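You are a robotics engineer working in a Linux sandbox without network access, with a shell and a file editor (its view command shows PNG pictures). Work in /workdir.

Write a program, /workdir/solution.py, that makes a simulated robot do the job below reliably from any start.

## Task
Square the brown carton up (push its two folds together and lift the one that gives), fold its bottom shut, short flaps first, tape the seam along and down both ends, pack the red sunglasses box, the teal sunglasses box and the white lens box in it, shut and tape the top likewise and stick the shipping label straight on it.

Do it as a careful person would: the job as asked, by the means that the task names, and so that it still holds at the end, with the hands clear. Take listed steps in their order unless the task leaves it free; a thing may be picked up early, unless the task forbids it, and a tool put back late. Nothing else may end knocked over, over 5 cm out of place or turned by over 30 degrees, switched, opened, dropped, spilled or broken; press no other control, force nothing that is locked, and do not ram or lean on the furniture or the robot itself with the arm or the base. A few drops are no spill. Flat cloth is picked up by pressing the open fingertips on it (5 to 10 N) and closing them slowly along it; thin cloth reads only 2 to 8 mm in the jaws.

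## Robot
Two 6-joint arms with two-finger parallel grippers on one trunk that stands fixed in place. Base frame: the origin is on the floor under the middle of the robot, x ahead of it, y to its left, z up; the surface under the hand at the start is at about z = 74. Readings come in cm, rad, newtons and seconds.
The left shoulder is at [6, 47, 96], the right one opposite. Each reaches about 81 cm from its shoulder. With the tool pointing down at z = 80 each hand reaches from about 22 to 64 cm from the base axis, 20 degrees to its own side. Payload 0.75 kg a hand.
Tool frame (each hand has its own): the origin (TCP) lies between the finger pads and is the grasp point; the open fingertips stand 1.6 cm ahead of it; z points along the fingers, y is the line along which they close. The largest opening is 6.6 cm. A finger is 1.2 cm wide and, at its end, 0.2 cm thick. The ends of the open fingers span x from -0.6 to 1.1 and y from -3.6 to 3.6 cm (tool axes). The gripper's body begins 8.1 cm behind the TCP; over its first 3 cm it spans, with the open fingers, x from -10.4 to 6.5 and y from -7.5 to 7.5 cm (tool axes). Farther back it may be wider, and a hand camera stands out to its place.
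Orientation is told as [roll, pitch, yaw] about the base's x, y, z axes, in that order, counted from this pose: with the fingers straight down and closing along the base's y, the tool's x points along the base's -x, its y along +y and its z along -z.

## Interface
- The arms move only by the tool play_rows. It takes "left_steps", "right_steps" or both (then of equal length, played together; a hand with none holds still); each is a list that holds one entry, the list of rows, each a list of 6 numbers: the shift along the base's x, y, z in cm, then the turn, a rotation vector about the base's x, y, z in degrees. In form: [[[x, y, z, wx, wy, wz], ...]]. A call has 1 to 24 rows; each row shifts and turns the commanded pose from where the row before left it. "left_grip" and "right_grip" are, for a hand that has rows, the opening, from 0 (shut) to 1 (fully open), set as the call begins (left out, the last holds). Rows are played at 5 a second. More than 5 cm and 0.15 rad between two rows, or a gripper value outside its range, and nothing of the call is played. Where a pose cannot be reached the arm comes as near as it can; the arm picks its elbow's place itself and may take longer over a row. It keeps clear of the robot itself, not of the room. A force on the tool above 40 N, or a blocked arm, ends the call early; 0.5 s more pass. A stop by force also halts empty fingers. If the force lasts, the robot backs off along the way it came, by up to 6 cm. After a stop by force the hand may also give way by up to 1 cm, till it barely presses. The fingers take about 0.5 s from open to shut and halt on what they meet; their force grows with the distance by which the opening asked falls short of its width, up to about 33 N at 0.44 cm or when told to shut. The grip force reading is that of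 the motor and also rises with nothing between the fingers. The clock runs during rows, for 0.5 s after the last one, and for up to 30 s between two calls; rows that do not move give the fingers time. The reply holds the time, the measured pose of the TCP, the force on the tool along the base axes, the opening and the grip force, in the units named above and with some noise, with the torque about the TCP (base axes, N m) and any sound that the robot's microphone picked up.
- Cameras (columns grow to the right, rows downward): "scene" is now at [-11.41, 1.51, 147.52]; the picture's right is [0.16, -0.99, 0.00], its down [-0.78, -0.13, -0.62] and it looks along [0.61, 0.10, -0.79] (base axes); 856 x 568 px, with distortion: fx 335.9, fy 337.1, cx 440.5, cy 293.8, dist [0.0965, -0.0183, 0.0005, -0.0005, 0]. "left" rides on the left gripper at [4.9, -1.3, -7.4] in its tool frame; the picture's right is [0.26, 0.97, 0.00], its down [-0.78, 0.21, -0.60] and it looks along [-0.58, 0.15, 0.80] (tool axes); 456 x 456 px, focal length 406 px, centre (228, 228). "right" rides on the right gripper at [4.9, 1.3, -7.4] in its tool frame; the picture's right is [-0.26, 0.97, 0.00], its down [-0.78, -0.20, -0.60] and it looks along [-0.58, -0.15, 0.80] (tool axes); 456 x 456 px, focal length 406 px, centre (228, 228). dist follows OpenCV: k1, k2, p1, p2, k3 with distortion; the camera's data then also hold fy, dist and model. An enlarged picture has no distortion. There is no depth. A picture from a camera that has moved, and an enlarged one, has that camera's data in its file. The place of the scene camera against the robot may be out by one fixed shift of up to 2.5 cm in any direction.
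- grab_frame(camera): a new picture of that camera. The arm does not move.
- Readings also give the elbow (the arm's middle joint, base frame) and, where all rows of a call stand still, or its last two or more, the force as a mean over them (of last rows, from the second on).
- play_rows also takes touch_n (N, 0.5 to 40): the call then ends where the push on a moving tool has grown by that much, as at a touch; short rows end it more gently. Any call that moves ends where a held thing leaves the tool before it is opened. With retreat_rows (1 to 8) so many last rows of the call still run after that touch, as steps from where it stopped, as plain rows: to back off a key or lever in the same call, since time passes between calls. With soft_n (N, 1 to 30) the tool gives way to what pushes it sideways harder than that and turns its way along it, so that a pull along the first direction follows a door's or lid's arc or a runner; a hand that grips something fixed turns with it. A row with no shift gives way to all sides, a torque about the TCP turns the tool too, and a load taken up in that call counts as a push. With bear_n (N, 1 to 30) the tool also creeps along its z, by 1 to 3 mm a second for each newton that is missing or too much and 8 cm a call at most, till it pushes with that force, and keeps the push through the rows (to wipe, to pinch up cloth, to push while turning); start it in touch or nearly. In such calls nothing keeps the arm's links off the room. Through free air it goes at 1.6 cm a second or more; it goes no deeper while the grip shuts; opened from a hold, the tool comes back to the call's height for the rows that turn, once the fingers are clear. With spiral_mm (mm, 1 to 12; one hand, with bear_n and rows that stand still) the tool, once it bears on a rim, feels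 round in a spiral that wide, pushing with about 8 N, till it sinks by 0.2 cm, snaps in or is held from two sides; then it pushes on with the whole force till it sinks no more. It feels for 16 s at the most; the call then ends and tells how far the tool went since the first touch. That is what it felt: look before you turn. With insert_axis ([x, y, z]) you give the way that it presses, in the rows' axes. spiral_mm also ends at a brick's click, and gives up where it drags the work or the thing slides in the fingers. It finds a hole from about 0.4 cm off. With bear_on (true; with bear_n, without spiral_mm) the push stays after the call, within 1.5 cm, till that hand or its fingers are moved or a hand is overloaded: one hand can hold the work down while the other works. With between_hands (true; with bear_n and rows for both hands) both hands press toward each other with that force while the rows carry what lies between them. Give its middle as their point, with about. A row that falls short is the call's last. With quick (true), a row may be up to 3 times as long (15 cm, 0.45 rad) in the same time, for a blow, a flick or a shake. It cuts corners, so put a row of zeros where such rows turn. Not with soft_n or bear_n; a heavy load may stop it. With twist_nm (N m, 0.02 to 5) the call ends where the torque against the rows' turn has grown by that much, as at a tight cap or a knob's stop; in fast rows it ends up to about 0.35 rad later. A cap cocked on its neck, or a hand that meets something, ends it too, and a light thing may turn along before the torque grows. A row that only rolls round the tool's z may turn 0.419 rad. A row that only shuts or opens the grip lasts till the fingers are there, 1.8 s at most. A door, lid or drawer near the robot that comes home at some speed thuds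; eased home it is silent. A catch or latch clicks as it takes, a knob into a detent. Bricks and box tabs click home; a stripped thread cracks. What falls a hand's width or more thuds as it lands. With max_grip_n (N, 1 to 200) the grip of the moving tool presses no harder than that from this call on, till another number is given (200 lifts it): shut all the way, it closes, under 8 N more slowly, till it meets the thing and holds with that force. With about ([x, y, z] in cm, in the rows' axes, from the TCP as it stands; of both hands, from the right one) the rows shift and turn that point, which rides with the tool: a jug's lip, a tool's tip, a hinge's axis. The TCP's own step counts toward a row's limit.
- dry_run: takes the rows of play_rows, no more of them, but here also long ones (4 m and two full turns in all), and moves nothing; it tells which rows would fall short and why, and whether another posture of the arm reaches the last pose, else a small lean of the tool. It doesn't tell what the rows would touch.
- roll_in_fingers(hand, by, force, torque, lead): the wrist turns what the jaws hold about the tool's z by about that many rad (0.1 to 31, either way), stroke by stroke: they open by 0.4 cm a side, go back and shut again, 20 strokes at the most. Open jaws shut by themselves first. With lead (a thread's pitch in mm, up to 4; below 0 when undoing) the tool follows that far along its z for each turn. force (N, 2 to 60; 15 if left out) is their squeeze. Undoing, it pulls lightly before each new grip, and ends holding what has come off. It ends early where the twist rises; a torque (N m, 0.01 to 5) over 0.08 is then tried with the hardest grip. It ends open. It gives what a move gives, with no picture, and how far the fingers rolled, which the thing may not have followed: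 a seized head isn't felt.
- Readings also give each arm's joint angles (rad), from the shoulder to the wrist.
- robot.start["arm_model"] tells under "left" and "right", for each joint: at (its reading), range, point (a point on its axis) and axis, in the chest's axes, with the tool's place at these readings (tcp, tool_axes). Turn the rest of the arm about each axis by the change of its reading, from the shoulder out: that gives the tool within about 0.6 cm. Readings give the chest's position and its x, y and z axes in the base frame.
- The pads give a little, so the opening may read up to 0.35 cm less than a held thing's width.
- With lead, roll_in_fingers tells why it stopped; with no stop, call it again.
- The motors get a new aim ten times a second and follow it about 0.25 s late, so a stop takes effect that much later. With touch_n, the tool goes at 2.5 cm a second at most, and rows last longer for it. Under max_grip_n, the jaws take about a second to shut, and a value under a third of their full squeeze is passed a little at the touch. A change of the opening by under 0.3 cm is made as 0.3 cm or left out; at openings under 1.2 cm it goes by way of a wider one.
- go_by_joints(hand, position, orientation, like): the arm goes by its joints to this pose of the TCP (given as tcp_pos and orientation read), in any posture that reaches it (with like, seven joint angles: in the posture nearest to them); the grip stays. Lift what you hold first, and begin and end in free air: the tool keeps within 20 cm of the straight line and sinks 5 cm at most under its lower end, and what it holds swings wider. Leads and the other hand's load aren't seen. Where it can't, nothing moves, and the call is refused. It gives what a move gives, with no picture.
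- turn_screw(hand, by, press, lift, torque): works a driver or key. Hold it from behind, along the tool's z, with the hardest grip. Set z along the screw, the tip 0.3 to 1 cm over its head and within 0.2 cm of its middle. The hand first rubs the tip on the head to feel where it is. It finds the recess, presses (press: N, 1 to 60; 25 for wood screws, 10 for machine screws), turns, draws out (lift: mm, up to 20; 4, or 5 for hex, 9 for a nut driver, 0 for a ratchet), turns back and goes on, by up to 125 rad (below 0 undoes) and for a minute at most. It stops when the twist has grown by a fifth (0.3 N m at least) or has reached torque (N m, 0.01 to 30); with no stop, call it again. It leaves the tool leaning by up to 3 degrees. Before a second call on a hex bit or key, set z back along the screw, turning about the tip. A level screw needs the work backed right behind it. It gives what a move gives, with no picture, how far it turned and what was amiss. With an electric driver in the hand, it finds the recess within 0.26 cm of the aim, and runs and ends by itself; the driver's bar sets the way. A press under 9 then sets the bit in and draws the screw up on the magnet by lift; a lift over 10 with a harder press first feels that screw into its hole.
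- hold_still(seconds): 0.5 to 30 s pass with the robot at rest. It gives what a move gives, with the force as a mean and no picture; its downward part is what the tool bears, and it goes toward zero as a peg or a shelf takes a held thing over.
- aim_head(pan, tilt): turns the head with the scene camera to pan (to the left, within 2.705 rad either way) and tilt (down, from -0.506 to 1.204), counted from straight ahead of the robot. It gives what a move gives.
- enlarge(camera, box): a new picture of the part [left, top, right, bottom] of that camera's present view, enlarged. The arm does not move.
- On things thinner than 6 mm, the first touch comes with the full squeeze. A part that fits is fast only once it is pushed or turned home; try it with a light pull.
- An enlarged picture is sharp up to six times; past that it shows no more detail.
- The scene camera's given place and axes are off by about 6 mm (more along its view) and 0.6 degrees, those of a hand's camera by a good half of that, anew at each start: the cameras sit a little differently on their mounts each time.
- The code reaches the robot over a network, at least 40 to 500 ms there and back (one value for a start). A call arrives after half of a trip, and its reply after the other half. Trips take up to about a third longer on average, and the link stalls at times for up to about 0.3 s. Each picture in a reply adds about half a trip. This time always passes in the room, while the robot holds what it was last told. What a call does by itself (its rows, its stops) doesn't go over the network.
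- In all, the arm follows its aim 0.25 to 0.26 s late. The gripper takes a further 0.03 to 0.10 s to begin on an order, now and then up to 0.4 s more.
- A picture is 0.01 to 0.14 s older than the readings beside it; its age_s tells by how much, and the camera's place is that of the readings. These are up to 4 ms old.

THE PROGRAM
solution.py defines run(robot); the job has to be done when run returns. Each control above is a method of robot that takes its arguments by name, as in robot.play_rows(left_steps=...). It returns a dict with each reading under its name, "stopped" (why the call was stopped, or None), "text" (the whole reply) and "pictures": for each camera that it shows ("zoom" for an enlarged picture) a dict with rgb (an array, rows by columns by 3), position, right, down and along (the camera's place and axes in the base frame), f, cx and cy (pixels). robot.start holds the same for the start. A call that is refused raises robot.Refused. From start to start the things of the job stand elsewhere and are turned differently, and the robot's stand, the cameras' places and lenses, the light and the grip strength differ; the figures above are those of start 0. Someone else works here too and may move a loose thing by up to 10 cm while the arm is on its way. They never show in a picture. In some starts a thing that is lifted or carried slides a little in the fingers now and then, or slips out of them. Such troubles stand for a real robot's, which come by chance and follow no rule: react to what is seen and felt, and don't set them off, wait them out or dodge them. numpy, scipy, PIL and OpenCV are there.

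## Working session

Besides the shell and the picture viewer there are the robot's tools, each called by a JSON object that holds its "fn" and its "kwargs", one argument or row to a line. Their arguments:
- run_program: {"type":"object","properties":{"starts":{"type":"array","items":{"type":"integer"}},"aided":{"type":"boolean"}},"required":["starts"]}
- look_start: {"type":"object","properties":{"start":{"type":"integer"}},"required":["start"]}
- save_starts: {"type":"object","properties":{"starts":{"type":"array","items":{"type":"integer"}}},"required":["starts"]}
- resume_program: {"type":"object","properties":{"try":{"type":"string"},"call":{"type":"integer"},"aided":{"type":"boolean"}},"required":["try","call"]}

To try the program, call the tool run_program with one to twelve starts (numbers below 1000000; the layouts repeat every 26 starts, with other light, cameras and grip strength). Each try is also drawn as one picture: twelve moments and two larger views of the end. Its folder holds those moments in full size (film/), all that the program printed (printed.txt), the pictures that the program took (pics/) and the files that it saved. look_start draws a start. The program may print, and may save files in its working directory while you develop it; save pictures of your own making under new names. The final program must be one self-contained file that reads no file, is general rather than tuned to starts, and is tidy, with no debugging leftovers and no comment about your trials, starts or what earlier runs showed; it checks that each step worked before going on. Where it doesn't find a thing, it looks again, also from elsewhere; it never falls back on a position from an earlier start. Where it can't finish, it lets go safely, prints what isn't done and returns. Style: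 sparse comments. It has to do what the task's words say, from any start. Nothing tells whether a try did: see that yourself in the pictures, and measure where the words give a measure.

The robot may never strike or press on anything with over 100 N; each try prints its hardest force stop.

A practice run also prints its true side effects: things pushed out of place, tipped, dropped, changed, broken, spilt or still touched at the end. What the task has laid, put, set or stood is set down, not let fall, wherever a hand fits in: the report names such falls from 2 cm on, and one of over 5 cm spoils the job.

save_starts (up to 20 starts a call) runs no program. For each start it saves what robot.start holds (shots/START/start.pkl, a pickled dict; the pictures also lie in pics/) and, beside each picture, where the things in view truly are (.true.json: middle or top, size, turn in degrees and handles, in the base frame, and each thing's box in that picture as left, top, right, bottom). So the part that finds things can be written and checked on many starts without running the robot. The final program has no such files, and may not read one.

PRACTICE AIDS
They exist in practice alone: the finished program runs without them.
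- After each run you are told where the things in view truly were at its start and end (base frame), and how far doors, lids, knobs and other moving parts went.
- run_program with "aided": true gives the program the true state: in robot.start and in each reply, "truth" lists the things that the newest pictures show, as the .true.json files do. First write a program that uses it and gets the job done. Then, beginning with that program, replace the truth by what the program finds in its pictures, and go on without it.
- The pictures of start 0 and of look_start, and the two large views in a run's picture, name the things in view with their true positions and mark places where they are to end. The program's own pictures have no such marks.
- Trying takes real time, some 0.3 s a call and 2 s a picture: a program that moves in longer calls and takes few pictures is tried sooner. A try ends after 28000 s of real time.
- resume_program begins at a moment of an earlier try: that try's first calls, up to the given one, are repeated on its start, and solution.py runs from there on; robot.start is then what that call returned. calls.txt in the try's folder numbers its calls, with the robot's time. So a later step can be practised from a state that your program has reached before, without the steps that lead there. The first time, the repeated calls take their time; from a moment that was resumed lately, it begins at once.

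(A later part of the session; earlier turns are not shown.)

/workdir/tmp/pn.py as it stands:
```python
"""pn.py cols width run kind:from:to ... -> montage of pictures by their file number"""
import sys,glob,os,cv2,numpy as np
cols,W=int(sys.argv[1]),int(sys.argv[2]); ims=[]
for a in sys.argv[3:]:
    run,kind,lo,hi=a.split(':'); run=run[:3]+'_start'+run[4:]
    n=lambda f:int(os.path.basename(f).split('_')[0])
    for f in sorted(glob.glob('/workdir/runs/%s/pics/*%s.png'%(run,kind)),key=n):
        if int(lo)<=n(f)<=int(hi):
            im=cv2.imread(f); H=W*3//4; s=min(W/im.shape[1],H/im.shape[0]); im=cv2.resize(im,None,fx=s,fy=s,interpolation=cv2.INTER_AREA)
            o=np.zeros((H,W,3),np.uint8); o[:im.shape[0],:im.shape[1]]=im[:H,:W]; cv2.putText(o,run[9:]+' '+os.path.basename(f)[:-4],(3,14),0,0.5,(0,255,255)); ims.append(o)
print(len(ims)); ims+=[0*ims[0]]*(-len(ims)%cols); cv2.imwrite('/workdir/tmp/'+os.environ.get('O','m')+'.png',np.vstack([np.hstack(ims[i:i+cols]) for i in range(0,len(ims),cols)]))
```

```bash
cd /workdir && for d in runs/125_start*; do echo "== $d"; grep -E "HELD|TROUBLE|LABEL|END|warm|sheet" $d/notes.txt | cut -c1-200; done; grep -n "" runs/125_start4/log.txt | sed -n 112,175p | cut -d: -f2- | cut -c1-170; ls runs/125_start4/pics | grep -E "^1[3-9].*png|^2.*png" | tr '\n' ' '
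```

```text
== runs/125_start10
   sheet [64.44 14.31  6.22] 34.35844225755167 0.8968837273084331
   sheet [63.38 14.42  6.99] 36.38489925081727 0.9368927782081563
   LABEL 97 [63.38 14.42 81.5 ] 6.994558989645027 [65.5, 14.4, 77.7]
   sheet [63.29 15.08  6.45] 38.87260888830082 0.8147211290374057
   warmth [-0.04 -0.04 -0.03 -0.05 -0.07 -0.07 -0.07 -0.07 -0.07]
   warmth [0.55 0.54 0.55 0.55 0.55 0.54 0.52 0.51 0.5 ]
   TROUBLE label the feeder came along with the label
   sheet [62.86 13.49  8.59] 35.27318461198254 0.9098004161383807
   LABEL 127 [62.86 13.49 81.5 ] 8.586570699885232 [65.3, 13.7, 77.7]
   sheet [62.67 14.15  7.03] 31.33157901031903 0.85674848360155
   warmth [-0.04 -0.03 -0.03 -0.07 -0.07 -0.06 -0.06 -0.07 -0.07]
   warmth [0.26 0.29 0.33 0.37 0.4  0.42 0.43 0.45 0.46]
   TROUBLE label the feeder came along with the label
   sheet [62.27 12.64 10.42] 34.798471578423886 0.8721586416504052
   LABEL 156 [62.27 12.64 81.5 ] 10.418368973747096 [64.8, 13.8, 77.7]
   sheet [61.98 13.08 12.61] 33.194570737747384 0.8853192417047608
   warmth [-0.05 -0.05 -0.03 -0.04 -0.06 -0.07 -0.06 -0.06 -0.07]
   warmth [-0.05 -0.04 -0.04 -0.04 -0.07 -0.08 -0.07 -0.06 -0.07]
   HELD 180 None
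   END {'name': 'label feeder', 'centre': [64.5, 13.6, 77.7], 'size': [12.0, 11.8, 7.5], 'yaw': -78.0, 'tilt': 0, 'foot_top_z': [74.0, 81.5], 'n': 180}
== runs/125_start19
   sheet [49.52 26.85 22.97] 39.34537918954183 0.9475981731598058
   sheet [49.3  26.84 24.2 ] 38.43333069101817 0.9224836601528368
   LABEL 101 [49.3  26.84 81.5 ] 24.204205025048413 [52.9, 28.1, 77.7]
   sheet [50.54 26.66 20.74] 38.01318692491999 0.9596265357591098
   warmth [0.04 0.06 0.07 0.05 0.03 0.03 0.03 0.02 0.03]
   warmth [0.61 0.61 0.62 0.62 0.62 0.61 0.6  0.58 0.57]
   TROUBLE label the feeder came along with the label
   sheet [49.11 26.36 28.35] 38.050924618732225 0.9063464846521758
   LABEL 130 [49.11 26.36 81.5 ] 28.348250864376887 [52.7, 27.7, 77.7]
   sheet [50.32 26.16 26.43] 37.43631562058189 0.9560387450953325
   warmth [0.05 0.06 0.07 0.03 0.02 0.03 0.04 0.03 0.03]
   warmth [0.03 0.04 0.04 0.03 0.01 0.02 0.03 0.03 0.02]
   HELD 152 [ 2.1 -0.   0. ]
   END {'name': 'label feeder', 'centre': [52.4, 27.6, 77.7], 'size': [12.0, 11.8, 7.5], 'yaw': -61.0, 'tilt': 0, 'foot_top_z': [74.0, 81.5], 'n': 153}
== runs/125_start4
   sheet [57.65 13.24 17.26] 33.910446019333726 0.8816460561209659
   sheet [57.65 13.24 17.2 ] 33.92387027986071 0.8799607026972037
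   LABEL 102 [57.65 13.24 81.5 ] 17.196674906868186 [59.8, 13.5, 77.7]
   sheet [56.55 12.58 17.02] 19.275348623261586 0.7005056005886593
   warmth [-0.13 -0.12 -0.12 -0.15 -0.15 -0.15 -0.14 -0.15 -0.15]
   warmth [0.45 0.44 0.43 0.42 0.41 0.43 0.44 0.46 0.45]
   TROUBLE label the feeder came along with the label
   sheet [57.25 12.69 16.63] 35.32594321218244 0.8681031277901649
   LABEL 132 [57.25 12.69 81.5 ] 16.63378441821241 [59.5, 12.9, 77.7]
   sheet [56.31 12.1  16.9 ] 20.0993953692323 0.7067898959483391
   warmth [-0.13 -0.12 -0.12 -0.15 -0.15 -0.15 -0.15 -0.16 -0.16]
   warmth [ 0.45  0.44  0.44  0.38  0.22 -0.11 -0.16 -0.16 -0.16]
   TROUBLE label the feeder came along with the label
   sheet [57.91 12.22 19.04] 33.57844315975063 0.8173565957585985
   LABEL 162 [57.91 12.22 81.5 ] 19.038856847754477 [58.2, 12.1, 77.7]
   sheet [56.89 11.57 22.32] 18.558965230613655 0.7169923487911612
   warmth [ 0.46  0.45  0.44  0.43  0.41  0.31  0.11 -0.15 -0.15]
   warmth [0.47 0.46 0.44 0.43 0.43 0.42 0.44 0.45 0.3 ]
   HELD 186 None
   END {'name': 'label feeder', 'centre': [57.5, 12.2, 77.7], 'size': [12.0, 11.8, 7.5], 'yaw': -85.0, 'tilt': 0, 'foot_top_z': [74.0, 81.5], 'n': 186}
== runs/125_start7
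   sheet [61.26 25.33 10.94] 35.39011876165804 0.8762017903455646
   sheet [60.84 25.31 11.89] 35.998615707273395 0.8946061761187049
   LABEL 100 [60.84 25.31 81.5 ] 11.891697518309305 [63.1, 26.2, 77.7]
   sheet [61.99 25.03  9.98] 40.49829820147789 0.9308563691312867
   warmth [-0.03 -0.02 -0.02 -0.04 -0.06 -0.05 -0.05 -0.06 -0.06]
   warmth [0.53 0.54 0.55 0.55 0.54 0.55 0.54 0.54 0.55]
   TROUBLE label the feeder came along with the label
   sheet [61.17 24.73 16.12] 37.21277750215046 0.9384220447399965
   LABEL 129 [61.17 24.73 81.5 ] 16.11940199568221 [63.3, 25.9, 77.7]
   sheet [62.22 24.51 13.58] 42.724026889540596 0.9133634968775995
   warmth [-0.04 -0.02 -0.02 -0.04 -0.06 -0.04 -0.04 -0.05 -0.05]
   warmth [-0.04 -0.03 -0.03 -0.05 -0.06 -0.06 -0.06 -0.06 -0.06]
   HELD 150 [ 1.4 -0.   0. ]
   END {'name': 'label feeder', 'centre': [63.3, 25.9, 77.7], 'size': [12.0, 11.8, 7.5], 'yaw': -72.0, 'tilt': 0, 'foot_top_z': [74.0, 81.5], 'n': 151}
111 play_  L d[ 3.8  1.1 -0. ] tip[53.  12.  79.9] F[-8.  2. 14.] g3.5 
112 play_  L d[ 0.2  0.7 -0.3] tip[53.4 12.1 79.9] F[-5. -5. 16.] g3.5 
113 play_  L d[ 1.6  0.5 -0. ] tip[54.8 12.8 79.9] F[-9.  2. 15.] g3.5 
114 enlar {'camera': 'scene'} 
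115 enlar {'camera': 'scene'} 
116 play_ {'left_grip': 0.0, 'max_grip_n': 200} L d[ 0. -0. -0.] tip[54.8 12.7 80.1] F[-16.   3.  15.] g0.8 
117 play_  L d[-6.  -2.4  3.6] tip[50.2 13.2 80.2] F[14. -3. -4.] g0.8 
118 enlar {'camera': 'scene'} 
119 play_  L d[ 6.4  2.5 -3.6] tip[54.3 12.1 80.1] F[-25.   6.  18.] g0.7 
120 play_ {'left_grip': 0.3} L d[ 0. -0. -0.] tip[54.7 12.2 79.9] F[-15.   2.  18.] g2.1 
121 play_ {'left_grip': 0.3} L d[-5.7 -1.7  0. ] tip[51.4 12.6 80.1] F[ 7. -0. 15.] g2.0 
122 play_ {'left_grip': 0.61} L d[ 0. -0. -0.] tip[51.2 12.6 80.1] F[ 7. -2. 14.] g4.0 
123 play_ {'right_grip': 0.45} R d[ 0. -0. -0.] tip[ 27.1 -52.5 106.4] F[-1.  1. -1.] g3.0 
124 play_  L d[-2.2 -0.7  1. ] tip[48.8 11.9 80.1] F[ 7. -2. 10.] g4.0 
125 play_  L d[ 0.  -0.1  2.5] tip[47.8 12.  80. ] F[ 2. -3. -2.] g4.0 
126 play_  L d[ 0.  -0.1  2.5] tip[47.8 11.9 82.4] F[ 1. -3. -3.] g4.0 
127 play_  L d[-18.8  40.3  21.9] tip[ 28.2  51.3 105.6] F[3. 1. 2.] g4.0 
128 play_  R d[-0.  0.  0.] tip[ 27.1 -52.5 106.4] F[-0.  0. -0.] g3.0 
129 play_  L d[0. 0. 0.] tip[ 28.1  51.2 105.5] F[1. 0. 0.] g4.0 
130 play_  R d[0. 0. 0.] tip[ 27.1 -52.5 106.4] F[-0. -0. -0.] g3.0 
131 grab_ {'camera': 'scene'} 
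132 enlar {'camera': 'scene'} 
133 play_ {'left_grip': 1.0} L d[ 0.  0. -0.] tip[ 28.1  51.3 105.5] F[3. 1. 1.] g6.6 
134 play_  L d[ 30.  -39.2  -9.1] tip[57.8 11.5 96.2] F[-5.  2. -1.] g6.6 
135 grab_ {'camera': 'left'} 
136 play_ {'left_grip': 0.53} L d[0. 0. 0.] tip[57.9 11.4 96.1] F[-6.  3. -0.] g3.5 
137 play_  L d[-10.7   0.9 -12.2] tip[48.  13.9 83.6] F[ 2. -2. -1.] g3.5 
138 play_  L d[-1.9 -3.6  2. ] tip[46.4 10.3 85.5] F[ 2. -3. -1.] g3.5 
139 go_by {'hand': 'left'} L d[0 0 0] tip[46.4 10.3 85.5] F[ 0. -1. -1.] g3.5 
140 play_  L d[ 0.9  0.6 -8. ] tip[47.  10.5 79.7] F[-4.  6. 10.] g3.5 
141 play_  L d[ 0.4 -0.2 -0.1] tip[47.5 10.2 79.7] F[-6.  5. 11.] g3.5 
142 play_  L d[ 3.8  1.1 -0. ] tip[51.2 11.  79.7] F[-4.  1.  8.] g3.5 
143 play_  L d[ 0.1  0.4 -0.1] tip[51.4 10.9 79.8] F[-4. -4. 14.] g3.5 
144 play_  L d[ 0.5  0.1 -0. ] tip[51.4 10.9 79.8] F[-7. -1. 15.] g3.5 
145 enlar {'camera': 'scene'} 
146 enlar {'camera': 'scene'} 
147 play_ {'left_grip': 0.0, 'max_grip_n': 200} L d[ 0. -0. -0.] tip[51.8 10.9 80.3] F[-8.  1. 12.] g0.2 
148 play_  L d[-4.8 -1.6  3.2] tip[47.3 10.8 80.1] F[-0.  1. -0.] g0.0 STOP stopped in row 10 (left hand): the held thing left the tool; the commanded pose is now the mea
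149 enlar {'camera': 'scene'} 
150 play_  L d[ 5.4  1.2 -0.7] tip[51.8 11.4 79.7] F[-11.   6.   5.] g0.0 
151 play_ {'left_grip': 0.3} L d[ 0. -0. -0.] tip[51.8 11.2 79.7] F[-10.   5.   6.] g1.9 
152 play_ {'left_grip': 0.3} L d[-5.7 -1.7  0. ] tip[47.9 10.4 79.9] F[ 6. -2.  5.] g2.0 
153 play_ {'left_grip': 0.6} L d[ 0. -0. -0.] tip[47.6 10.3 79.9] F[ 3. -1.  4.] g4.0 
154 play_ {'right_grip': 0.76} R d[ 0. -0. -0.] tip[ 27.1 -52.5 106.4] F[ 0. -0. -1.] g5.0 
155 play_  L d[-17.8  41.4  27.4] tip[ 28.5  50.8 106.9] F[3. 0. 2.] g4.0 
156 go_by {'hand': 'left'} L d[0 0 0] tip[ 28.   51.2 105.8] F[2. 0. 1.] g4.0 
157 play_  R d[-0.   0.  -0.4] tip[ 27.2 -52.4 106.2] F[ 0. -0.  2.] g5.0 
158 go_by {'hand': 'right'} R d[0 0 0] tip[ 27.1 -52.5 106. ] F[1. 0. 1.] g5.0 
159 play_  L d[0. 0. 0.] tip[ 28.   51.2 105.7] F[2. 1. 0.] g4.0 
160 play_  R d[0. 0. 0.] tip[ 27.1 -52.5 106. ] F[0. 1. 1.] g5.0 
161 grab_ {'camera': 'scene'} 
162 enlar {'camera': 'scene'} 
163 play_ {'left_grip': 1.0} L d[ 0.  0. -0.] tip[ 28.   51.2 105.6] F[2. 0. 1.] g6.6 
164 play_  L d[ 30.7 -39.7  -9.1] tip[58.4 10.8 96.2] F[-5.  2. -0.] g6.6 
165 grab_ {'camera': 'left'} 
166 play_ {'left_grip': 0.53} L d[0. 0. 0.] tip[58.5 10.7 96.3] F[-2.  2. -1.] g3.5 
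167 play_  L d[-10.2   0.5 -12.2] tip[49.  12.9 83.6] F[ 2. -4. -1.] g3.5 
168 play_  L d[-1.9 -3.3  2. ] tip[47.6  9.7 85.4] F[ 1. -3. -1.] g3.5 
169 go_by {'hand': 'left'} L d[0 0 0] tip[47.6  9.6 85.5] F[ 2. -3. -1.] g3.5 
170 play_  L d[ 0.8  0.6 -8. ] tip[48.2 10.1 79.2] F[-4.  4.  6.] g3.5 
171 play_  L d[ 0.4 -0.3  0.4] tip[48.6  9.8 79.2] F[-3.  5.  3.] g3.5 
172 play_  L d[ 3.8  1.3 -0. ] tip[52.5 11.  79. ] F[-4.  3.  2.] g3.5 
173 play_  L d[-0.1  0.   0.5] tip[52.5 11.  79. ] F[ 1. -1. -0.] g3.5 
174 play_  L d[ 0.5  0.2 -0. ] tip[52.8 11.3 79. ] F[-1.  1.  0.] g3.5 
139_zoom.png 140_zoom.png 144_zoom.png 159_scene.png 160_zoom.png 163_left.png 174_zoom.png 175_zoom.png 178_zoom.png 192_scene.png 193_zoom.png 196_left.png 207_zoom.png 208_zoom.png 211_zoom.png 213_scene.png 218_zoom.png 224_scene.png 
```

```bash
cd /workdir && grep -E "^(1[3-8][0-9]|10[5-9]|11[0-9]) " runs/125_start10/log.txt | cut -c1-150 | grep -v -E "enlar|grab| R d"; python3 tmp/pn.py 4 440 125.10:zoom:130:230
```

```text
105 play_  L d[ 1.   0.1 -8. ] tip[54.1 13.1 81.2] F[-3.  3.  5.] g3.5 
106 play_  L d[ 0.3 -0.1  0.4] tip[54.3 13.1 81.2] F[-2.  2.  0.] g3.5 
107 play_  L d[ 4.   0.4 -0. ] tip[58.3 13.4 81.1] F[-3.  2.  2.] g3.5 
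108 play_  L d[ 0.1 -0.1  0.4] tip[58.3 13.4 81.1] F[-3.  2.  2.] g3.5 
109 play_  L d[1.7 0.2 0. ] tip[60.1 13.7 81.4] F[-3.  3.  1.] g3.5 
112 play_ {'left_grip': 0.0, 'max_grip_n': 200} L d[ 0.  0. -0.] tip[60.1 13.7 81.3] F[-6.  4.  2.] g0.8 
113 play_  L d[-6.1 -0.4  2.3] tip[54.7 14.4 81.3] F[12. -4. -9.] g0.8 
115 play_  L d[ 6.6  0.5 -2.3] tip[59.7 12.7 81.3] F[-20.   6.   6.] g0.7 
116 play_ {'left_grip': 0.3} L d[ 0.  0. -0.] tip[59.7 12.8 81.3] F[ 0. -0.  1.] g2.0 
117 play_ {'left_grip': 0.3} L d[-6.  -0.6 -0. ] tip[55.2 13.3 80.7] F[ 4. -2.  2.] g2.0 
118 play_ {'left_grip': 0.61} L d[ 0.  0. -0.] tip[55.1 13.3 80.7] F[ 5. -3.  3.] g4.0 
131 play_ {'left_grip': 0.53} L d[0. 0. 0.] tip[65.1 14.9 95.7] F[-7.  3. -1.] g3.5 
132 play_  L d[-10.6  -0.5  -8.8] tip[54.9 15.8 85.4] F[ 4. -4. -2.] g3.5 
133 play_  L d[-3.  -3.5  1.1] tip[52.3 12.2 87. ] F[ 3. -4. -2.] g3.5 
134 go_by {'hand': 'left'} L d[0 0 0] tip[52.1 12.1 87. ] F[ 3. -2. -2.] g3.5 
135 play_  L d[ 1.   0.1 -8. ] tip[52.9 11.9 81.2] F[-3.  2.  5.] g3.5 
136 play_  L d[ 0.3 -0.2  0.4] tip[53.2 11.7 81.2] F[-2.  2.  2.] g3.5 
137 play_  L d[ 4.   0.5 -0. ] tip[57.1 12.3 81.2] F[-3.  1.  2.] g3.5 
138 play_  L d[ 0.1 -0.1  0.4] tip[57.2 12.3 81.2] F[-2.  2.  1.] g3.5 
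139 play_  L d[0.5 0.1 0. ] tip[57.7 12.2 81.5] F[-2.  3.  1.] g3.5 
142 play_ {'left_grip': 0.0, 'max_grip_n': 200} L d[ 0. -0. -0.] tip[57.8 12.2 81.8] F[-14.   6.  12.] g0.3 
143 play_  L d[-4.9 -0.3  2.3] tip[53.  12.2 81.8] F[ 3. -4. -2.] g0.0 
145 play_  L d[ 5.3  0.3 -2.3] tip[57.4 11.  82.6] F[-22.   7.  14.] g0.0 
146 play_ {'left_grip': 0.3} L d[ 0.  0. -0.] tip[57.4 11.  82.6] F[-0.  1.  0.] g2.0 
147 play_ {'left_grip': 0.3} L d[-5.9 -0.8  0. ] tip[52.7 11.8 80.5] F[ 4. -2.  2.] g2.0 
148 play_ {'left_grip': 0.61} L d[ 0. -0. -0.] tip[52.6 11.9 80.5] F[ 3. -2.  2.] g4.0 
150 play_  L d[0.  0.  2.5] tip[52.3 11.8 82.1] F[ 2. -3. -2.] g4.0 
151 play_  L d[-24.2  41.   22.3] tip[ 27.1  52.1 105.7] F[2. 1. 0.] g4.0 
153 play_  L d[0. 0. 0.] tip[ 27.1  52.1 105.7] F[2. 0. 0.] g4.0 
157 play_ {'left_grip': 1.0} L d[ 0.  0. -0.] tip[ 27.   52.1 105.7] F[2. 0. 0.] g6.6 
158 play_  L d[ 36.8 -37.5  -9.8] tip[64.1 14.3 95.5] F[-6.  3. -0.] g6.6 
160 play_ {'left_grip': 0.53} L d[0. 0. 0.] tip[64.1 14.1 95.5] F[-6.  2. -1.] g3.5 
161 play_  L d[-11.4  -1.2  -9. ] tip[53.3 14.2 85.2] F[ 3. -4. -1.] g3.5 
162 play_  L d[-2.8 -3.4  1.4] tip[50.8 10.5 86.9] F[ 2. -2. -2.] g3.5 
163 go_by {'hand': 'left'} L d[0 0 0] tip[50.7 10.5 87. ] F[ 2. -2. -1.] g3.5 
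164 play_  L d[ 1.   0.1 -8. ] tip[51.6 10.6 81. ] F[-2.  3.  2.] g3.5 
165 play_  L d[ 0.4 -0.3  0.6] tip[52.  10.3 81.4] F[-2.  3.  1.] g3.5 
166 play_  L d[ 3.9  0.7 -0. ] tip[55.9 10.9 81.3] F[-3.  3.  2.] g3.5 
167 play_  L d[0.  0.  0.3] tip[56.  10.9 81.3] F[-2.  1.  1.] g3.5 
168 play_  L d[ 0.5  0.1 -0. ] tip[56.5 11.  81.5] F[-3.  2.  2.] g3.5 
171 play_ {'left_grip': 0.0, 'max_grip_n': 200} L d[ 0. -0. -0.] tip[56.5 11.  81.6] F[-10.   6.   7.] g0.3 
172 play_  L d[-4.8 -0.5  2.2] tip[52.8 11.  81.3] F[-1.  1. -0.] g0.0 STOP stopped in row 8 (left hand): the held thing left the tool; the commanded 
174 play_  L d[-4.8 -1.3 10.3] tip[48.3  9.6 90.6] F[ 2. -3. -1.] g0.0 
176 play_ {'left_grip': 0.0, 'max_grip_n': 200} L d[ 0. -0. -0.] tip[48.3  9.6 90.6] F[ 2. -3. -2.] g0.0 
177 play_  L d[-5.9 11.6  0.3] tip[42.6 20.5 92.8] F[ 1. -1. -2.] g0.0 
178 go_by {'hand': 'left'} L d[0 0 0] tip[42.4 20.8 92.7] F[ 1. -1.  2.] g0.0 
181 play_  L d[-8.  35.2  9.7] tip[ 32.6  57.5 100.4] F[-0. -0. -2.] g0.0 
182 play_  L d[-5.8 -4.2  5.5] tip[ 27.   52.2 105.4] F[-0.  0. -2.] g0.0 
12
```

View /workdir/tmp/m.png

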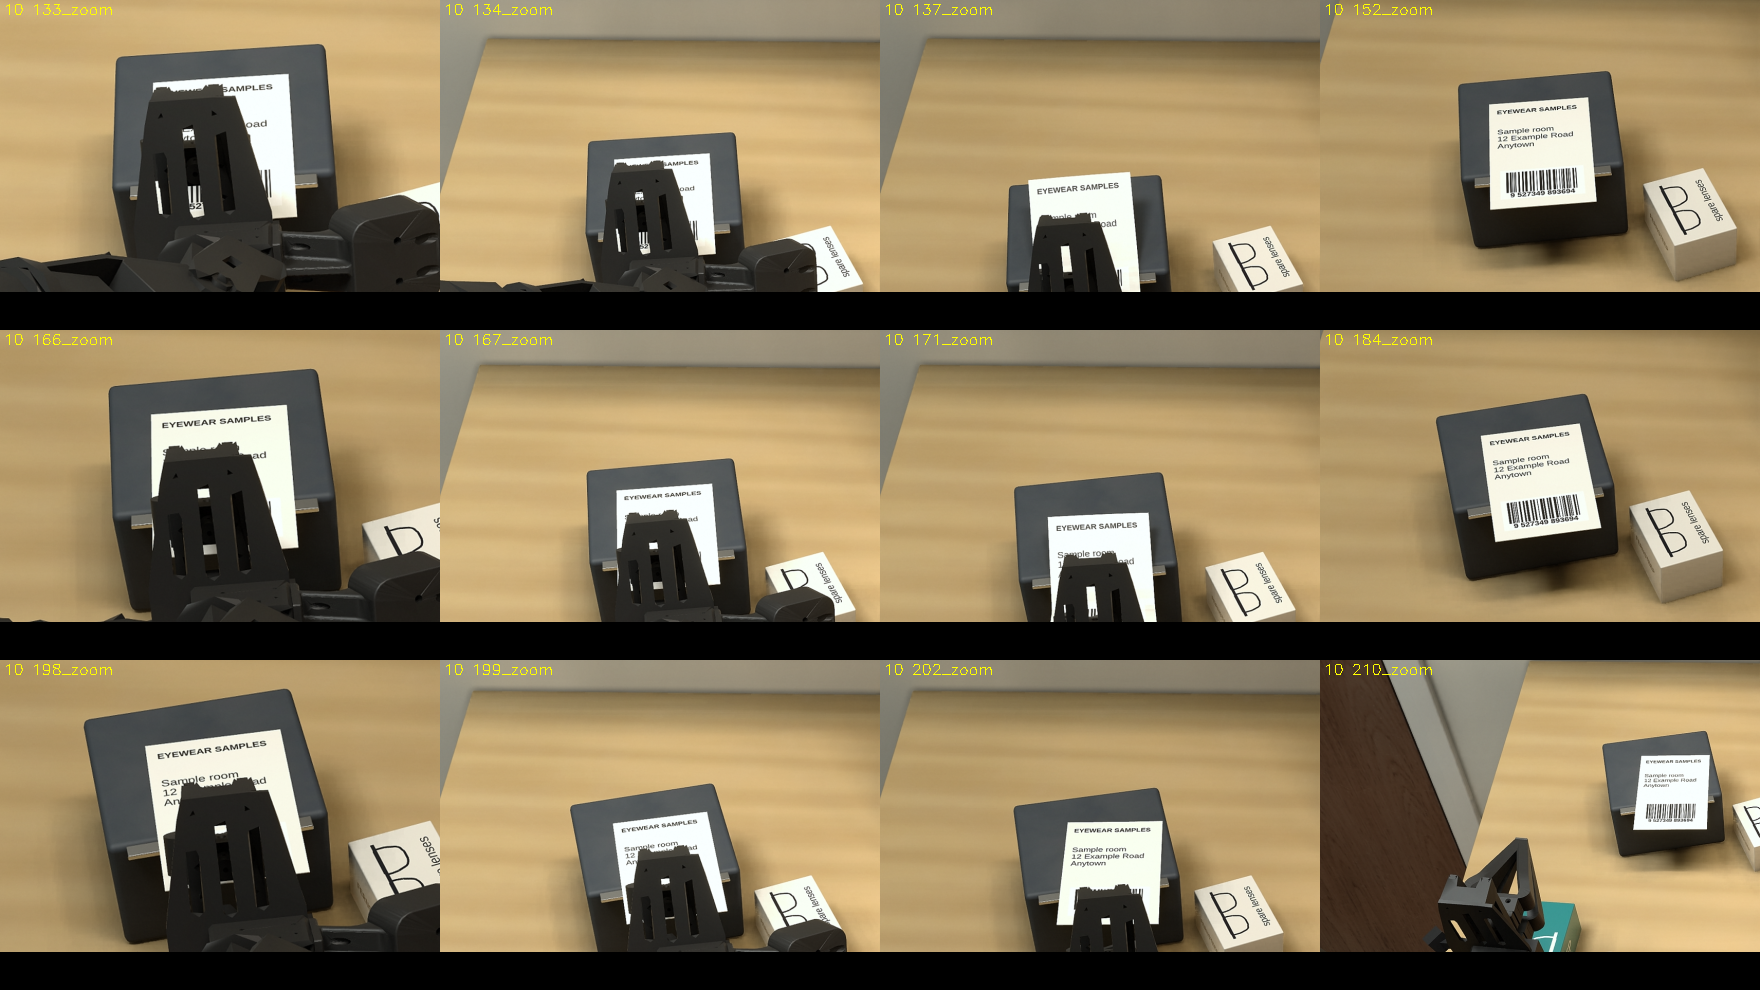

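```bash
cd /workdir && sed -n 135,180p src/40_eye.py; head -3 runs/121_start120/calls.txt; for d in runs/11[0-9]_start* runs/10[5-9]_start*; do [ -f $d/log.txt ] || continue; a=$(awk '/MARK stick/{f=1} f' $d/log.txt | grep -m1 -A2 "'left_grip': 0.0, 'max_grip_n'" | grep play | sed -E 's/.*(tip\[[^]]*\]) (F\[[^]]*\]) (g[0-9.]+)( STOP)?.*/\2 \3\4/' | head -2 | tr '\n' '|'); b=$(awk '/MARK stick/{f=1} f' $d/notes.txt | grep -m1 -E "label held|held " | cut -c1-70); [ -n "$a" ] && echo "${d#runs/} $a $b"; done
```

```text
        """The places over the table, at this height, where a patch of about this size stands out most."""
        xs, ys = np.arange(self.near - 8, self.near + deep, 0.5), np.arange(self.edge - 124, self.edge + 4, 0.5)
        places = np.stack(np.meshgrid(xs, ys, [z], indexing="ij"), -1)[:, :, 0]
        seen = view.at(likeness, places).astype(np.float32)
        for box in avoid:
            seen *= distance(places, box) > 0
        if within:
            seen *= distance(places, within) < 0
        peaks = sum(k * ndimage.gaussian_filter(seen, width * size, mode="constant") for k, width in ((1, 0.7), (-0.7, 2.2)))
        tops = np.argwhere((peaks == ndimage.maximum_filter(peaks, int(2 * size))) & (peaks > max(0.08, 0.4 * peaks.max())))
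        return [places[i, j] for i, j in sorted(tops, key=lambda t: -peaks[tuple(t)])[:8]]

    def sheet(self, view, p, yaw):
        view = self.closer(view, p, 11)
        match = Match(view, p, "white", 0.25, self.arms(view) & (view.origin[0] < 0))
        q, score, share = match.search(lambda q: box_panels(q, LABEL, p[2]), (p[0], p[1], yaw), (1.5, 1.5, 25), 1200)
        note("sheet", q, score, share)
        return Item(q, q[2], LABEL, p[2]) if share > 0.55 and score > 20 else None

    def label_held(self, yaw):
        """Of a label that droops from the left hand: how far it is shifted along and across, and turned, from the usual hold."""
        p = self.rig.tip("left")

        def shape(q):
            x, y = headings(yaw + q[:, 2]), headings(yaw + q[:, 2] + 90)
            halves = np.stack([cos(t) * x - sin(t) * EZ for t in (part * q[:, 3:] - 8 for part in (0, 0.65, 0.93, 1))], 1) * LABEL[0] / 8
            middles = (p + (q[:, :1] - LABEL_BITE) * x + q[:, 1:2] * y)[:, None] + 2 * halves.cumsum(1) - halves
            across = np.broadcast_to(LABEL[1] / 2 * y[:, None], halves.shape)
            return np.stack([middles, halves, across], 2), np.array([(i == 0, i == 3, 1, 1, 1) for i in range(4)], float)

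        view = self.zoom(p + 4 * heading(yaw), 13)
        q, score, share = Match(view, p, "white", 0.25, self.arms(view)).search(shape, (0, 0, 0, 23), (0.8, 0.8, 25, 3), 1500)
        note("in hand", q, score, share)
        return q[:3] if share > 0.55 and share * score > 8.8 else None

    def label_on_feeder(self, view):
        """The white patch with the dark feeder round it."""
        cm, table = view.pixels_per_cm(view.on_plane(view.centre, LABEL_HEIGHT)), block((self.near + 40, self.edge - 60, TABLE), np.eye(3), (70, 120, 40))
        dark = blur(view.colour("black") * ~(self.arms(view) & view.whole), cm / 2) > 0.5
        beside = ndimage.distance_transform_edt(~dark) < 7 * cm
        spots = self.spots(view, view.colour("white") * beside, LABEL_HEIGHT, 8, within=table)
        return next(filter(None, (self.sheet(view, p, 0) for p in spots[:4])), None)

    def warmth(self, points):
        """How much redder than blue these points look."""
        view = self.zoom(points.mean(0), 12)
1 1.3 s aim_head
2 5.5 s play_rows
3 8.8 s play_rows
110_start72 F[-9.  6. 10.] g0.1|F[ 3. -3. -3.] g0.0| 
110_start74 F[-10.   3.   8.] g0.2|F[ 3. -2. -2.] g0.0| 
110_start75 F[-16.  10.  14.] g0.1|F[ 3. -0. -3.] g0.0| 
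110_start76 F[-10.   7.  14.] g0.1|F[ 6. -4. -2.] g0.0| 
110_start79 F[-10.   4.  12.] g0.1|F[ 3. -2. -4.] g0.0| 
110_start80 F[-10.   6.  11.] g0.0|F[ 3. -5. -2.] g0.0| 
110_start81 F[-10.   5.  13.] g0.1|F[ 2. -1. -3.] g0.0| 
110_start83 F[-16.   5.  11.] g0.2|F[ 2. -2. -2.] g0.0| 
111_start82 F[-6.  1.  9.] g0.2|F[ 3. -3. -3.] g0.0| 
113_start84 F[-14.   4.  14.] g0.2|F[ 2. -1. -3.] g0.0| 
113_start85 F[-8.  4. 11.] g0.0|F[ 2. -2. -2.] g0.0| 
113_start87 F[-13.   6.  14.] g0.1|F[ 5. -3. -2.] g0.0| 
113_start88 F[-9.  6. 10.] g0.0|F[ 4. -3. -3.] g0.0| 
113_start89 F[-4.  4.  4.] g0.0|F[ 3. -3. -3.] g0.0| 
113_start91 F[-1.  4.  7.] g0.0|F[ 1. -2. -1.] g0.0| 
113_start92 F[-2.  0.  7.] g0.1|F[ 3. -1. -2.] g0.0| 
113_start93 F[-13.   3.  12.] g0.1|F[ 1. -2. -3.] g0.0| 
113_start95 F[-11.   3.  11.] g0.1|F[ 3. -3. -2.] g0.0| 
114_start100 F[-10.   5.  12.] g0.2|F[ 2. -2. -2.] g0.0| 
114_start102 F[-10.   7.  11.] g0.2|F[ 4. -2. -2.] g0.0| 
114_start105 F[-10.   5.  13.] g0.1|F[ 1. -2. -3.] g0.0| 
114_start106 F[-7.  6. 11.] g0.0|F[ 5. -4. -2.] g0.0| 
114_start107 F[-11.   6.  14.] g0.1|F[ 2. -2. -3.] g0.0| 
114_start96 F[-7.  1.  9.] g0.3|F[ 2. -2. -2.] g0.0| 
114_start97 F[-7.  2.  8.] g0.2|F[ 2. -2. -3.] g0.0| 
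114_start98 F[-12.   5.  13.] g0.0|F[ 2. -3. -3.] g0.0| 
114_start99 F[-13.   8.  12.] g0.1|F[ 3. -3. -2.] g0.0| 
105_start25 F[-8.  3. 10.] g0.1|F[ 3. -2. -3.] g0.0| 
105_start26 F[-13.   3.  14.] g0.1|F[ 5. -2. -3.] g0.0| 
105_start27 F[-11.   5.  14.] g0.2|F[ 2. -1. -3.] g0.0| 
105_start29 F[-12.   7.  14.] g0.0|F[ 2. -2. -3.] g0.0| 
105_start34 F[-11.   6.  10.] g0.0|F[ 2. -2. -3.] g0.0| 
105_start36 F[-11.   5.  12.] g0.0|F[ 3. -3. -2.] g0.0| 
105_start41 F[-15.   4.  13.] g0.1|F[ 3. -1. -3.] g0.0| 
105_start47 F[-14.   8.  14.] g0.1|F[ 3. -3. -3.] g0.0| 
105_start49 F[-19.  10.  12.] g0.1|F[ 4. -1. -3.] g0.0| 
105_start54 F[-7.  2. 10.] g0.0|F[ 3. -5. -3.] g0.0| 
108_start60 F[-9.  6.  9.] g0.0|F[ 3. -4.  0.] g0.0| 
108_start61 F[-6.  2.  5.] g0.0|F[ 2. -2. -2.] g0.0| 
108_start63 F[-12.   7.   9.] g0.2|F[ 3. -2. -3.] g0.0| 
108_start65 F[-5.  7.  9.] g0.0|F[ 2. -2. -2.] g0.0| 
108_start67 F[-13.   4.  13.] g0.1|F[ 2. -1. -3.] g0.0| 
108_start68 F[-5.  4. 12.] g0.0|F[ 3. -3. -3.] g0.0| 
108_start69 F[-10.   3.  10.] g0.1|F[ 2. -1. -3.] g0.0| 
108_start70 F[-10.   1.   8.] g0.3|F[ 2. -2. -2.] g0.0| 
108_start71 F[-10.   4.  14.] g0.0|F[ 2. -2. -2.] g0.0| 
```

```bash
cd /workdir && for d in runs/11[0-9]_start* runs/10[5-9]_start* runs/125*; do [ -f $d/log.txt ] || continue; a=$(awk '/MARK stick/{f=1} f' $d/log.txt | grep -m1 -B3 "'left_grip': 0.0, 'max_grip_n'" | grep play | tail -2 | sed -E 's/.*(tip\[[^]]*\]) (F\[[^]]*\]) (g[0-9.]+)( STOP)?.*/\1 \2 \3\4/' | tr '\n' '|'); b=$(grep -E "in hand" $d/notes.txt | head -1 | cut -c11-42); n=$(grep -c "in hand" $d/notes.txt); [ -n "$b" ] && echo "${d#runs/} $a $b x$n"; done | sed -E 's/ +/ /g'
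```

```text
110_start72 tip[56.1 25.8 81.3] F[-2. 2. 2.] g3.5|tip[56.2 25.8 81.6] F[-9. 6. 10.] g0.1| [0. 0.28 0.83 7.74] 16.610954 x1
110_start74 tip[53. 17.5 81.9] F[-2. 3. 2.] g3.5|tip[53.1 17.5 82. ] F[-10. 3. 8.] g0.2| [ 0.08 -0.2 -0.47 7.45] 14.45 x1
110_start75 tip[66.1 16.9 82.3] F[-4. 2. 1.] g3.5|tip[66.3 16.8 82.8] F[-16. 10. 14.] g0.1| [ 0.21 -0.7 -1.47 7.76] 10.21 x1
110_start76 tip[52.3 14. 82.1] F[-3. 3. 2.] g3.5|tip[52.3 14. 82.4] F[-10. 7. 14.] g0.1| [-0.89 -0.28 -2.27 5.43] 15.90 x1
110_start79 tip[54.7 23.4 81.6] F[-1. 1. 2.] g3.5|tip[54.9 23.3 82.1] F[-10. 4. 12.] g0.1| [-0.61 -0.5 -1.53 7.65] 12.63 x1
110_start80 tip[61.1 11.2 80.4] F[-4. 4. 1.] g3.5|tip[61.3 11.1 81. ] F[-10. 6. 11.] g0.0| [-0.78 -0.57 1.36 7.43] 17.14 x1
110_start81 tip[47.3 20.1 82.5] F[-2. 1. 2.] g3.5|tip[47.5 20.1 82.8] F[-10. 5. 13.] g0.1| [-0.29 0.23 -0.48 7.79] 14.23 x1
110_start83 tip[61.1 22.1 81.5] F[-4. 2. 1.] g3.5|tip[61.2 22. 81.5] F[-16. 5. 11.] g0.2| [-0.19 0.31 1.64 8.19] 13.64 x1
111_start82 tip[52.4 12.5 80.3] F[ 1. -2. 1.] g3.5|tip[52.5 12.5 80.5] F[-6. 1. 9.] g0.2| [0.22 0.2 2.52 7.89] 11.969436 x1
113_start84 tip[52.8 29.6 81.5] F[-1. 1. 2.] g3.5|tip[53. 29.6 81.8] F[-14. 4. 14.] g0.2| [-0.11 -0.35 -5.31 7.78] 12.59 x2
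113_start85 tip[57.5 24.5 81.9] F[-3. 1. 1.] g3.5|tip[57.7 24.4 82.4] F[-8. 4. 11.] g0.0| [-0.85 0.08 2.47 7.79] 16.19 x1
113_start87 tip[54.2 18.7 80.8] F[-2. 2. 2.] g3.5|tip[54.5 18.7 81.4] F[-13. 6. 14.] g0.1| [-0.27 -0.65 1.61 7.72] 18.61 x1
113_start88 tip[58.7 13. 81.6] F[-2. 3. 2.] g3.5|tip[58.9 12.9 82. ] F[-9. 6. 10.] g0.0| [-0.27 0.02 -2.1 6.47] 13.38 x1
113_start89 tip[58.1 15.9 82.4] F[-2. 2. 2.] g3.5|tip[58.1 15.9 82.5] F[-4. 4. 4.] g0.0| [ 0.85 -0.15 7.02 7.12] 14.19 x1
113_start91 tip[54.2 7.1 80.2] F[ 1. -1. -2.] g3.5|tip[54.7 7.2 82.3] F[-1. 4. 7.] g0.0| [-0.11 -0.05 -2.5 8.2 ] 9.931 x2
113_start92 tip[65.1 19.7 81.6] F[ 2. -1. -0.] g3.5|tip[65.2 19.7 82.1] F[-2. 0. 7.] g0.1| [-0.07 0.14 -0.48 7.87] 14.65 x1
113_start93 tip[53. 31.1 82.2] F[-3. 0. 1.] g3.5|tip[53.1 31.1 82.3] F[-13. 3. 12.] g0.1| [0.14 0.16 2.75 7.09] 8.4379591 x2
113_start95 tip[48.3 25.6 80.7] F[-2. 2. 3.] g3.5|tip[48.5 25.6 80.9] F[-11. 3. 11.] g0.1| [-0.8 0.24 -0.52 7.67] 16.78 x1
114_start100 tip[53.2 17.3 81.8] F[-2. 2. 2.] g3.5|tip[53.3 17.2 82.1] F[-10. 5. 12.] g0.2| [-0.22 0.22 -0.73 22.31] 13.84 x3
114_start102 tip[52.1 13.6 82. ] F[-2. 3. 1.] g3.5|tip[52.2 13.6 82.2] F[-10. 7. 11.] g0.2| [-0.09 0.01 -0.15 21.94] 16.45 x1
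114_start105 tip[55. 23.1 81.6] F[-3. 1. 2.] g3.5|tip[55.2 23.1 82. ] F[-10. 5. 13.] g0.1| [-1.17 -0.82 -0.43 22.69] 19.11 x1
114_start106 tip[61.3 10.3 80.7] F[-3. 3. 1.] g3.5|tip[61.6 10.3 81.2] F[-7. 6. 11.] g0.0| [-0.73 0.11 -0.61 22.41] 17.71 x1
114_start107 tip[47.7 20.2 82.4] F[-1. 1. 2.] g3.5|tip[47.7 20.2 82.7] F[-11. 6. 14.] g0.1| [-0.66 -0.05 1.63 22.42] 15.32 x2
114_start96 tip[55.1 31.4 81.6] F[ 1. -0. 0.] g3.5|tip[55.2 31.5 82.1] F[-7. 1. 9.] g0.3| [ 0.18 -0.04 0.65 22.36] 15.78 x2
114_start97 tip[46.1 27.3 80.7] F[-1. 2. 2.] g3.5|tip[46.1 27.3 80.8] F[-7. 2. 8.] g0.2| [-0.08 0.72 -1.33 22. ] 16.01 x1
114_start98 tip[56.2 25.9 81.2] F[-3. 3. 1.] g3.5|tip[56.4 25.8 81.6] F[-12. 5. 13.] g0.0| [-0.34 0.28 -1.31 21.88] 17.87 x1
114_start99 tip[59.6 16.5 81.1] F[-3. 3. 2.] g3.5|tip[59.7 16.4 81.6] F[-13. 8. 12.] g0.1| [-0.97 -0.85 -2.38 22.81] 19.90 x1
105_start25 tip[59.4 27.2 81.4] F[-3. 2. 2.] g3.5|tip[59.5 27.3 81.7] F[-8. 3. 10.] g0.1| [-0.24 0.36 1.94 7.39] 15.67 x1
105_start26 tip[58.1 28.2 81.4] F[-2. 2. 2.] g3.5|tip[58.3 28.2 81.8] F[-13. 3. 14.] g0.1| [0.09 0.56 0.78 8.26] 15.469374 x1
105_start27 tip[54.2 22.7 81.5] F[-2. 1. 2.] g3.5|tip[54.3 22.7 81.9] F[-11. 5. 14.] g0.2| [-0.3 -0. 0.11 7.26] 14.55 x1
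105_start29 tip[47.5 20.4 82.6] F[-2. 1. 1.] g3.5|tip[47.6 20.4 82.9] F[-12. 7. 14.] g0.0| [-0.42 0.03 -1.91 7.75] 13.95 x1
105_start34 tip[58.2 14.6 80.9] F[-2. 2. 2.] g3.4|tip[58.3 14.5 81.2] F[-11. 6. 10.] g0.0| [-0.08 0.18 -1.95 7.47] 13.13 x1
105_start36 tip[58.5 12.1 81.3] F[ 0. -2. -1.] g3.5|tip[58.6 12.1 82.2] F[-11. 5. 12.] g0.0| [-0.02 0.27 3.2 7.34] 13.88 x1
105_start41 tip[52.7 31.4 82.1] F[-2. 1. 1.] g3.5|tip[52.8 31.4 82.2] F[-15. 4. 13.] g0.1| [-0.61 0.25 0.46 7.34] 14.24 x1
105_start47 tip[59.6 16.3 81.1] F[-4. 3. 2.] g3.4|tip[59.8 16.3 81.6] F[-14. 8. 14.] g0.1| [-1.23 -0.78 -0.56 7.87] 19.20 x1
105_start49 tip[66.3 17.1 80.9] F[-3. 1. 0.] g3.5|tip[66.5 17.1 81.4] F[-19. 10. 12.] g0.1| [-0.21 -0.41 3.52 7.5 ] 15.22 x1
105_start54 tip[61.1 10.4 80.4] F[ 1. -2. -0.] g3.5|tip[61.2 10.4 81.3] F[-7. 2. 10.] g0.0| [-0.65 -0. 1.09 8.4 ] 13.57 x1
108_start60 tip[58.2 13.9 81.1] F[-3. 2. 1.] g3.5|tip[58.3 13.9 81.3] F[-9. 6. 9.] g0.0| [-0.1 0.91 -0.97 6.31] 13.65 x1
108_start61 tip[54.9 17.8 81.3] F[-2. 2. 1.] g3.5|tip[55. 17.7 81.4] F[-6. 2. 5.] g0.0| [-0.08 0.24 3.34 6.83] 11.41 x1
108_start63 tip[58.1 17.6 81.7] F[-4. 2. 2.] g3.5|tip[58.2 17.6 81.9] F[-12. 7. 9.] g0.2| [0.27 0.6 0.87 7.69] 11.756013 x1
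108_start65 tip[54.1 7. 80.5] F[ 1. -2. -2.] g3.5|tip[54.6 7.1 82.3] F[-5. 7. 9.] g0.0| [-0.28 -0.4 2.63 9.6 ] 11.67 x1
108_start67 tip[52.5 31.5 82.1] F[-2. 1. 1.] g3.5|tip[52.7 31.4 82.4] F[-13. 4. 13.] g0.1| [-0.44 0.03 0.94 7.67] 14.11 x1
108_start68 tip[51.4 4.4 80.3] F[ 0. -2. -1.] g3.5|tip[51.7 4.4 81.6] F[-5. 4. 12.] g0.0| [-0.09 0.04 -1.42 7.54] 14.56 x1
108_start69 tip[47.8 25.9 80.8] F[-2. 2. 1.] g3.5|tip[47.9 25.9 81. ] F[-10. 3. 10.] g0.1| [-0.05 -0.17 -1.04 7.49] 16.09 x1
108_start70 tip[54.7 31.7 81.9] F[-2. 2. 2.] g3.5|tip[54.8 31.7 81.9] F[-10. 1. 8.] g0.3| [ 0.17 -0.22 3.06 8.19] 13.41 x1
108_start71 tip[47. 27.9 80.7] F[-2. 1. 2.] g3.5|tip[47.1 27.9 81. ] F[-10. 4. 14.] g0.0| [-1.17 0.3 0.4 7.42] 17.09 x1
125_start10 [ 0.05 0.33 8.62 22.42] 0.544 x1
125_start19 [-0.7 0.52 -0.77 22.67] 17.02 x1
125_start4 [ 0.11 -0.44 17.14 22.94] -2.70 x1
125_start7 [-0.63 0.3 -0.57 22.73] 18.49 x1
3: boxes + label feeder left, poster (leaflet) behind at x>=66. Robot stand plate z~83, front edge x~19.
4-Carton: walls front/back 24 x 10.1, left/right 17; flaps 8.5 (long hinge at +-5.1, short at +-4.7); board 0.36. Flat: lower layer front(left)+right wall, upper layer left wall + back wall.
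5:Leaflet: square, turn over, short flaps, long, tape (down the ends about half), upright, pack, same, label on top on front flap (long side along seam).
6:Label 7.6x11.4 overhangs feeder front by ~3 cm at z=81.5. boxes 16x5.4x4.2 (red, teal), 7x5x4 (white). Gun 30.7x12.5x5.8
7-tools: tmp/mont.py out cols width files...
8-Arm: stiffness ~10 N/cm, friction deadband +-0.5 cm, force reading +-5..8 N friction. Rows are relative to COMMANDED pose; if unreachable the command is reset (need resync). touch_n stop resets cmd to the tool.
9- Wrist singularity (q6~0): keep tool pitched further down than forearm, else go_by_joints. src/base.py joints() = closed-form IK (matches). 
10- Gripper: big dummy camera mount on tool -x side (to -10.4, ~5 wide), small real camera cube on +x side; rail 15 wide (y) x ~5 (x). mk.sh concatenates src+exp into solution.py
11- Gun local frame (truth centre/yaw): handle point (-9.4,-1.7), z 76.9. truth lists only things near/in view of newest pictures.
12-Gun frame (x handle->head, y left, z up=hub side; origin = truth centre, z=76.9): handle x -15.3..-3, y -1.7 (2.2 thick), z +-1.6; roll c(3.8,1.0) r5.3 (hub r3.7); roller c(14.2,-5.1) r1.15;
--
49:PLAN: park boxes; open (tips); release; pinch back flap dip~40 (flap may bend out); stand at W; left pushes left wall to 135 (right still pinching); release; pad pair short; overfold+hold; pad pair long; left holds seam (open fingers, near-left end); gun heading~145; turn over (one hand rolls w/ open jaws, other is pivot); pack (rail barely fits: place near centre, push aside); label.
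50-NEW CODE: src/10_core.py etc; ./b.sh builds solution.py from src/[0-9]*.py + given dev files.
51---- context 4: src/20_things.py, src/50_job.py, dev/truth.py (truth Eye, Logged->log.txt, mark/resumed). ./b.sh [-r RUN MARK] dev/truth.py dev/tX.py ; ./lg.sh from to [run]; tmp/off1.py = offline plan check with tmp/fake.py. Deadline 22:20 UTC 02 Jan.
52- touch stop: command lies on the row's line as far as tool got. z stiction +-1.1. Stand hides table x<21.
53-Run 40 ok to standing; run 41: standing shear from 19deg wedges left flap -> dropped. NEW: over-bend LYING with right pinch (left tip stays as stop to 85, then press down & toggle to 131). Drag of flat carton by pad tips works ~75% (loop w/ vision).
54---- context 5. Run 43: pad fold at 80deg skew jams (table friction locks skew; flap edge wedged on inner finger: use gap>=5, out 6.3). Long flaps jam on short at 40deg. Side clearance short/long flap ~0.3.
55- NEW PLAN: stand thin tube (raise to 80 w/ left stop, no lying over-bend), then TWO-PINCH on short flaps: over-bend in air, square, carry to W.
--
76:Run 74/75: LABEL works (pinch dip 25, hangs 45deg, far end sticks at first touch). Finger glue drags carton (4N) unless other hand presses >=12N.
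77-Flow in src/80_run.py (look-then-act steps, persist). marks are now named by call number: ./b.sh -r RUN N dev/truth.py ; dev run() is in dev/truth.py (LAST = last stage)
78-VISION: src/30_sight.py (View, Match: edge+colour fit of rectangles, works on carton, 0.5s), src/40_eye.py (Eye). tmp/vz.py offline helpers.
79-Run 77: true fingertips are up to 1.8 cm off readings (start 3 left), per arm/start -> need kinematic calibration. tmp/rec.py replays data.pkl; tmp/v2.py tests Eye offline.
80---- context 8. Run 78: hop hit a WALL SHELF above the table's far side (tip 63,-33,140).
81-Arm error = joint offsets (1-2deg each), residual 0.15-0.25cm. 12 random sightings/arm -> 0.3cm. Rig.order = motor-space command, Rig.aim/pose = true space.
82-Run 79: joint+camera calibration WORKS (resid 0.1). near = far edge - 70.
--
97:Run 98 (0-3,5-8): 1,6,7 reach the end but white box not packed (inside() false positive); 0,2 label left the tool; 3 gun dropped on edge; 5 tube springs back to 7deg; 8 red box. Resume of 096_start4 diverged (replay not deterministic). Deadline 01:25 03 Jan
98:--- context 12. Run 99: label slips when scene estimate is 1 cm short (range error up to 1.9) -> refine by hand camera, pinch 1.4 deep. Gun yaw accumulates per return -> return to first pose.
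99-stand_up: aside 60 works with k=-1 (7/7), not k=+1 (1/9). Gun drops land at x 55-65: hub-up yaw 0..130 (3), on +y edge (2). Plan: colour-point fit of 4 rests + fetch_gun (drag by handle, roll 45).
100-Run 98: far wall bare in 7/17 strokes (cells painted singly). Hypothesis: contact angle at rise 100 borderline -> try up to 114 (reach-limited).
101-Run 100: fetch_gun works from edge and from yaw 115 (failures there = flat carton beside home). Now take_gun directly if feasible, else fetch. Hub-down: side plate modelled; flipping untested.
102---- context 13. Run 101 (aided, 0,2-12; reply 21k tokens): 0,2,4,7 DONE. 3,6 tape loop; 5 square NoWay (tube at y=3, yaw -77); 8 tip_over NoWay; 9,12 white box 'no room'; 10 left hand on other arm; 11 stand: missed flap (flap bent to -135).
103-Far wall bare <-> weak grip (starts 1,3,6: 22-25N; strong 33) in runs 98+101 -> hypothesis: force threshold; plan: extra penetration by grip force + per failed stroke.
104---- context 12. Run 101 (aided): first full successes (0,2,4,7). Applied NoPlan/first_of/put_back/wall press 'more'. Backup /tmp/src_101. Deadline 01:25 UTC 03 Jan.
--
--
123:label_held: 4-part drooping model. Run 114 = dev on 96..107
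124:Run 114 (96..107 dev): 9/12. fails: 101, 103 label not seen on feeder; 104 tape loop. Used numbers up to 107. (10:15 03 Jan)
125-Run 115/116 (lab, weak grip 20N): twist compensation no help; rolling DOWN the far wall self-locks (41N) -> use 3 cm dabs. Resume 114_start104@396 takes 15 min first time.
126-Run 117: no self-lock on wall (116 hooked the edge). Cells seem to be painted while the pry is INCREASING -> ramp inward during climb
127:Run 118: ramp 0.25/cm tapes far wall with 20N grip. Added Stroke.land (force), label finder by dark surround, white scaled for overexposure
128-Run 119: whole stroke OK with ramp (20N)
129:Run 121: rim-anchored wall tape check, feeder lip check, label places
130-Run 121 (final build, 120-131): 12/12 printed success
```

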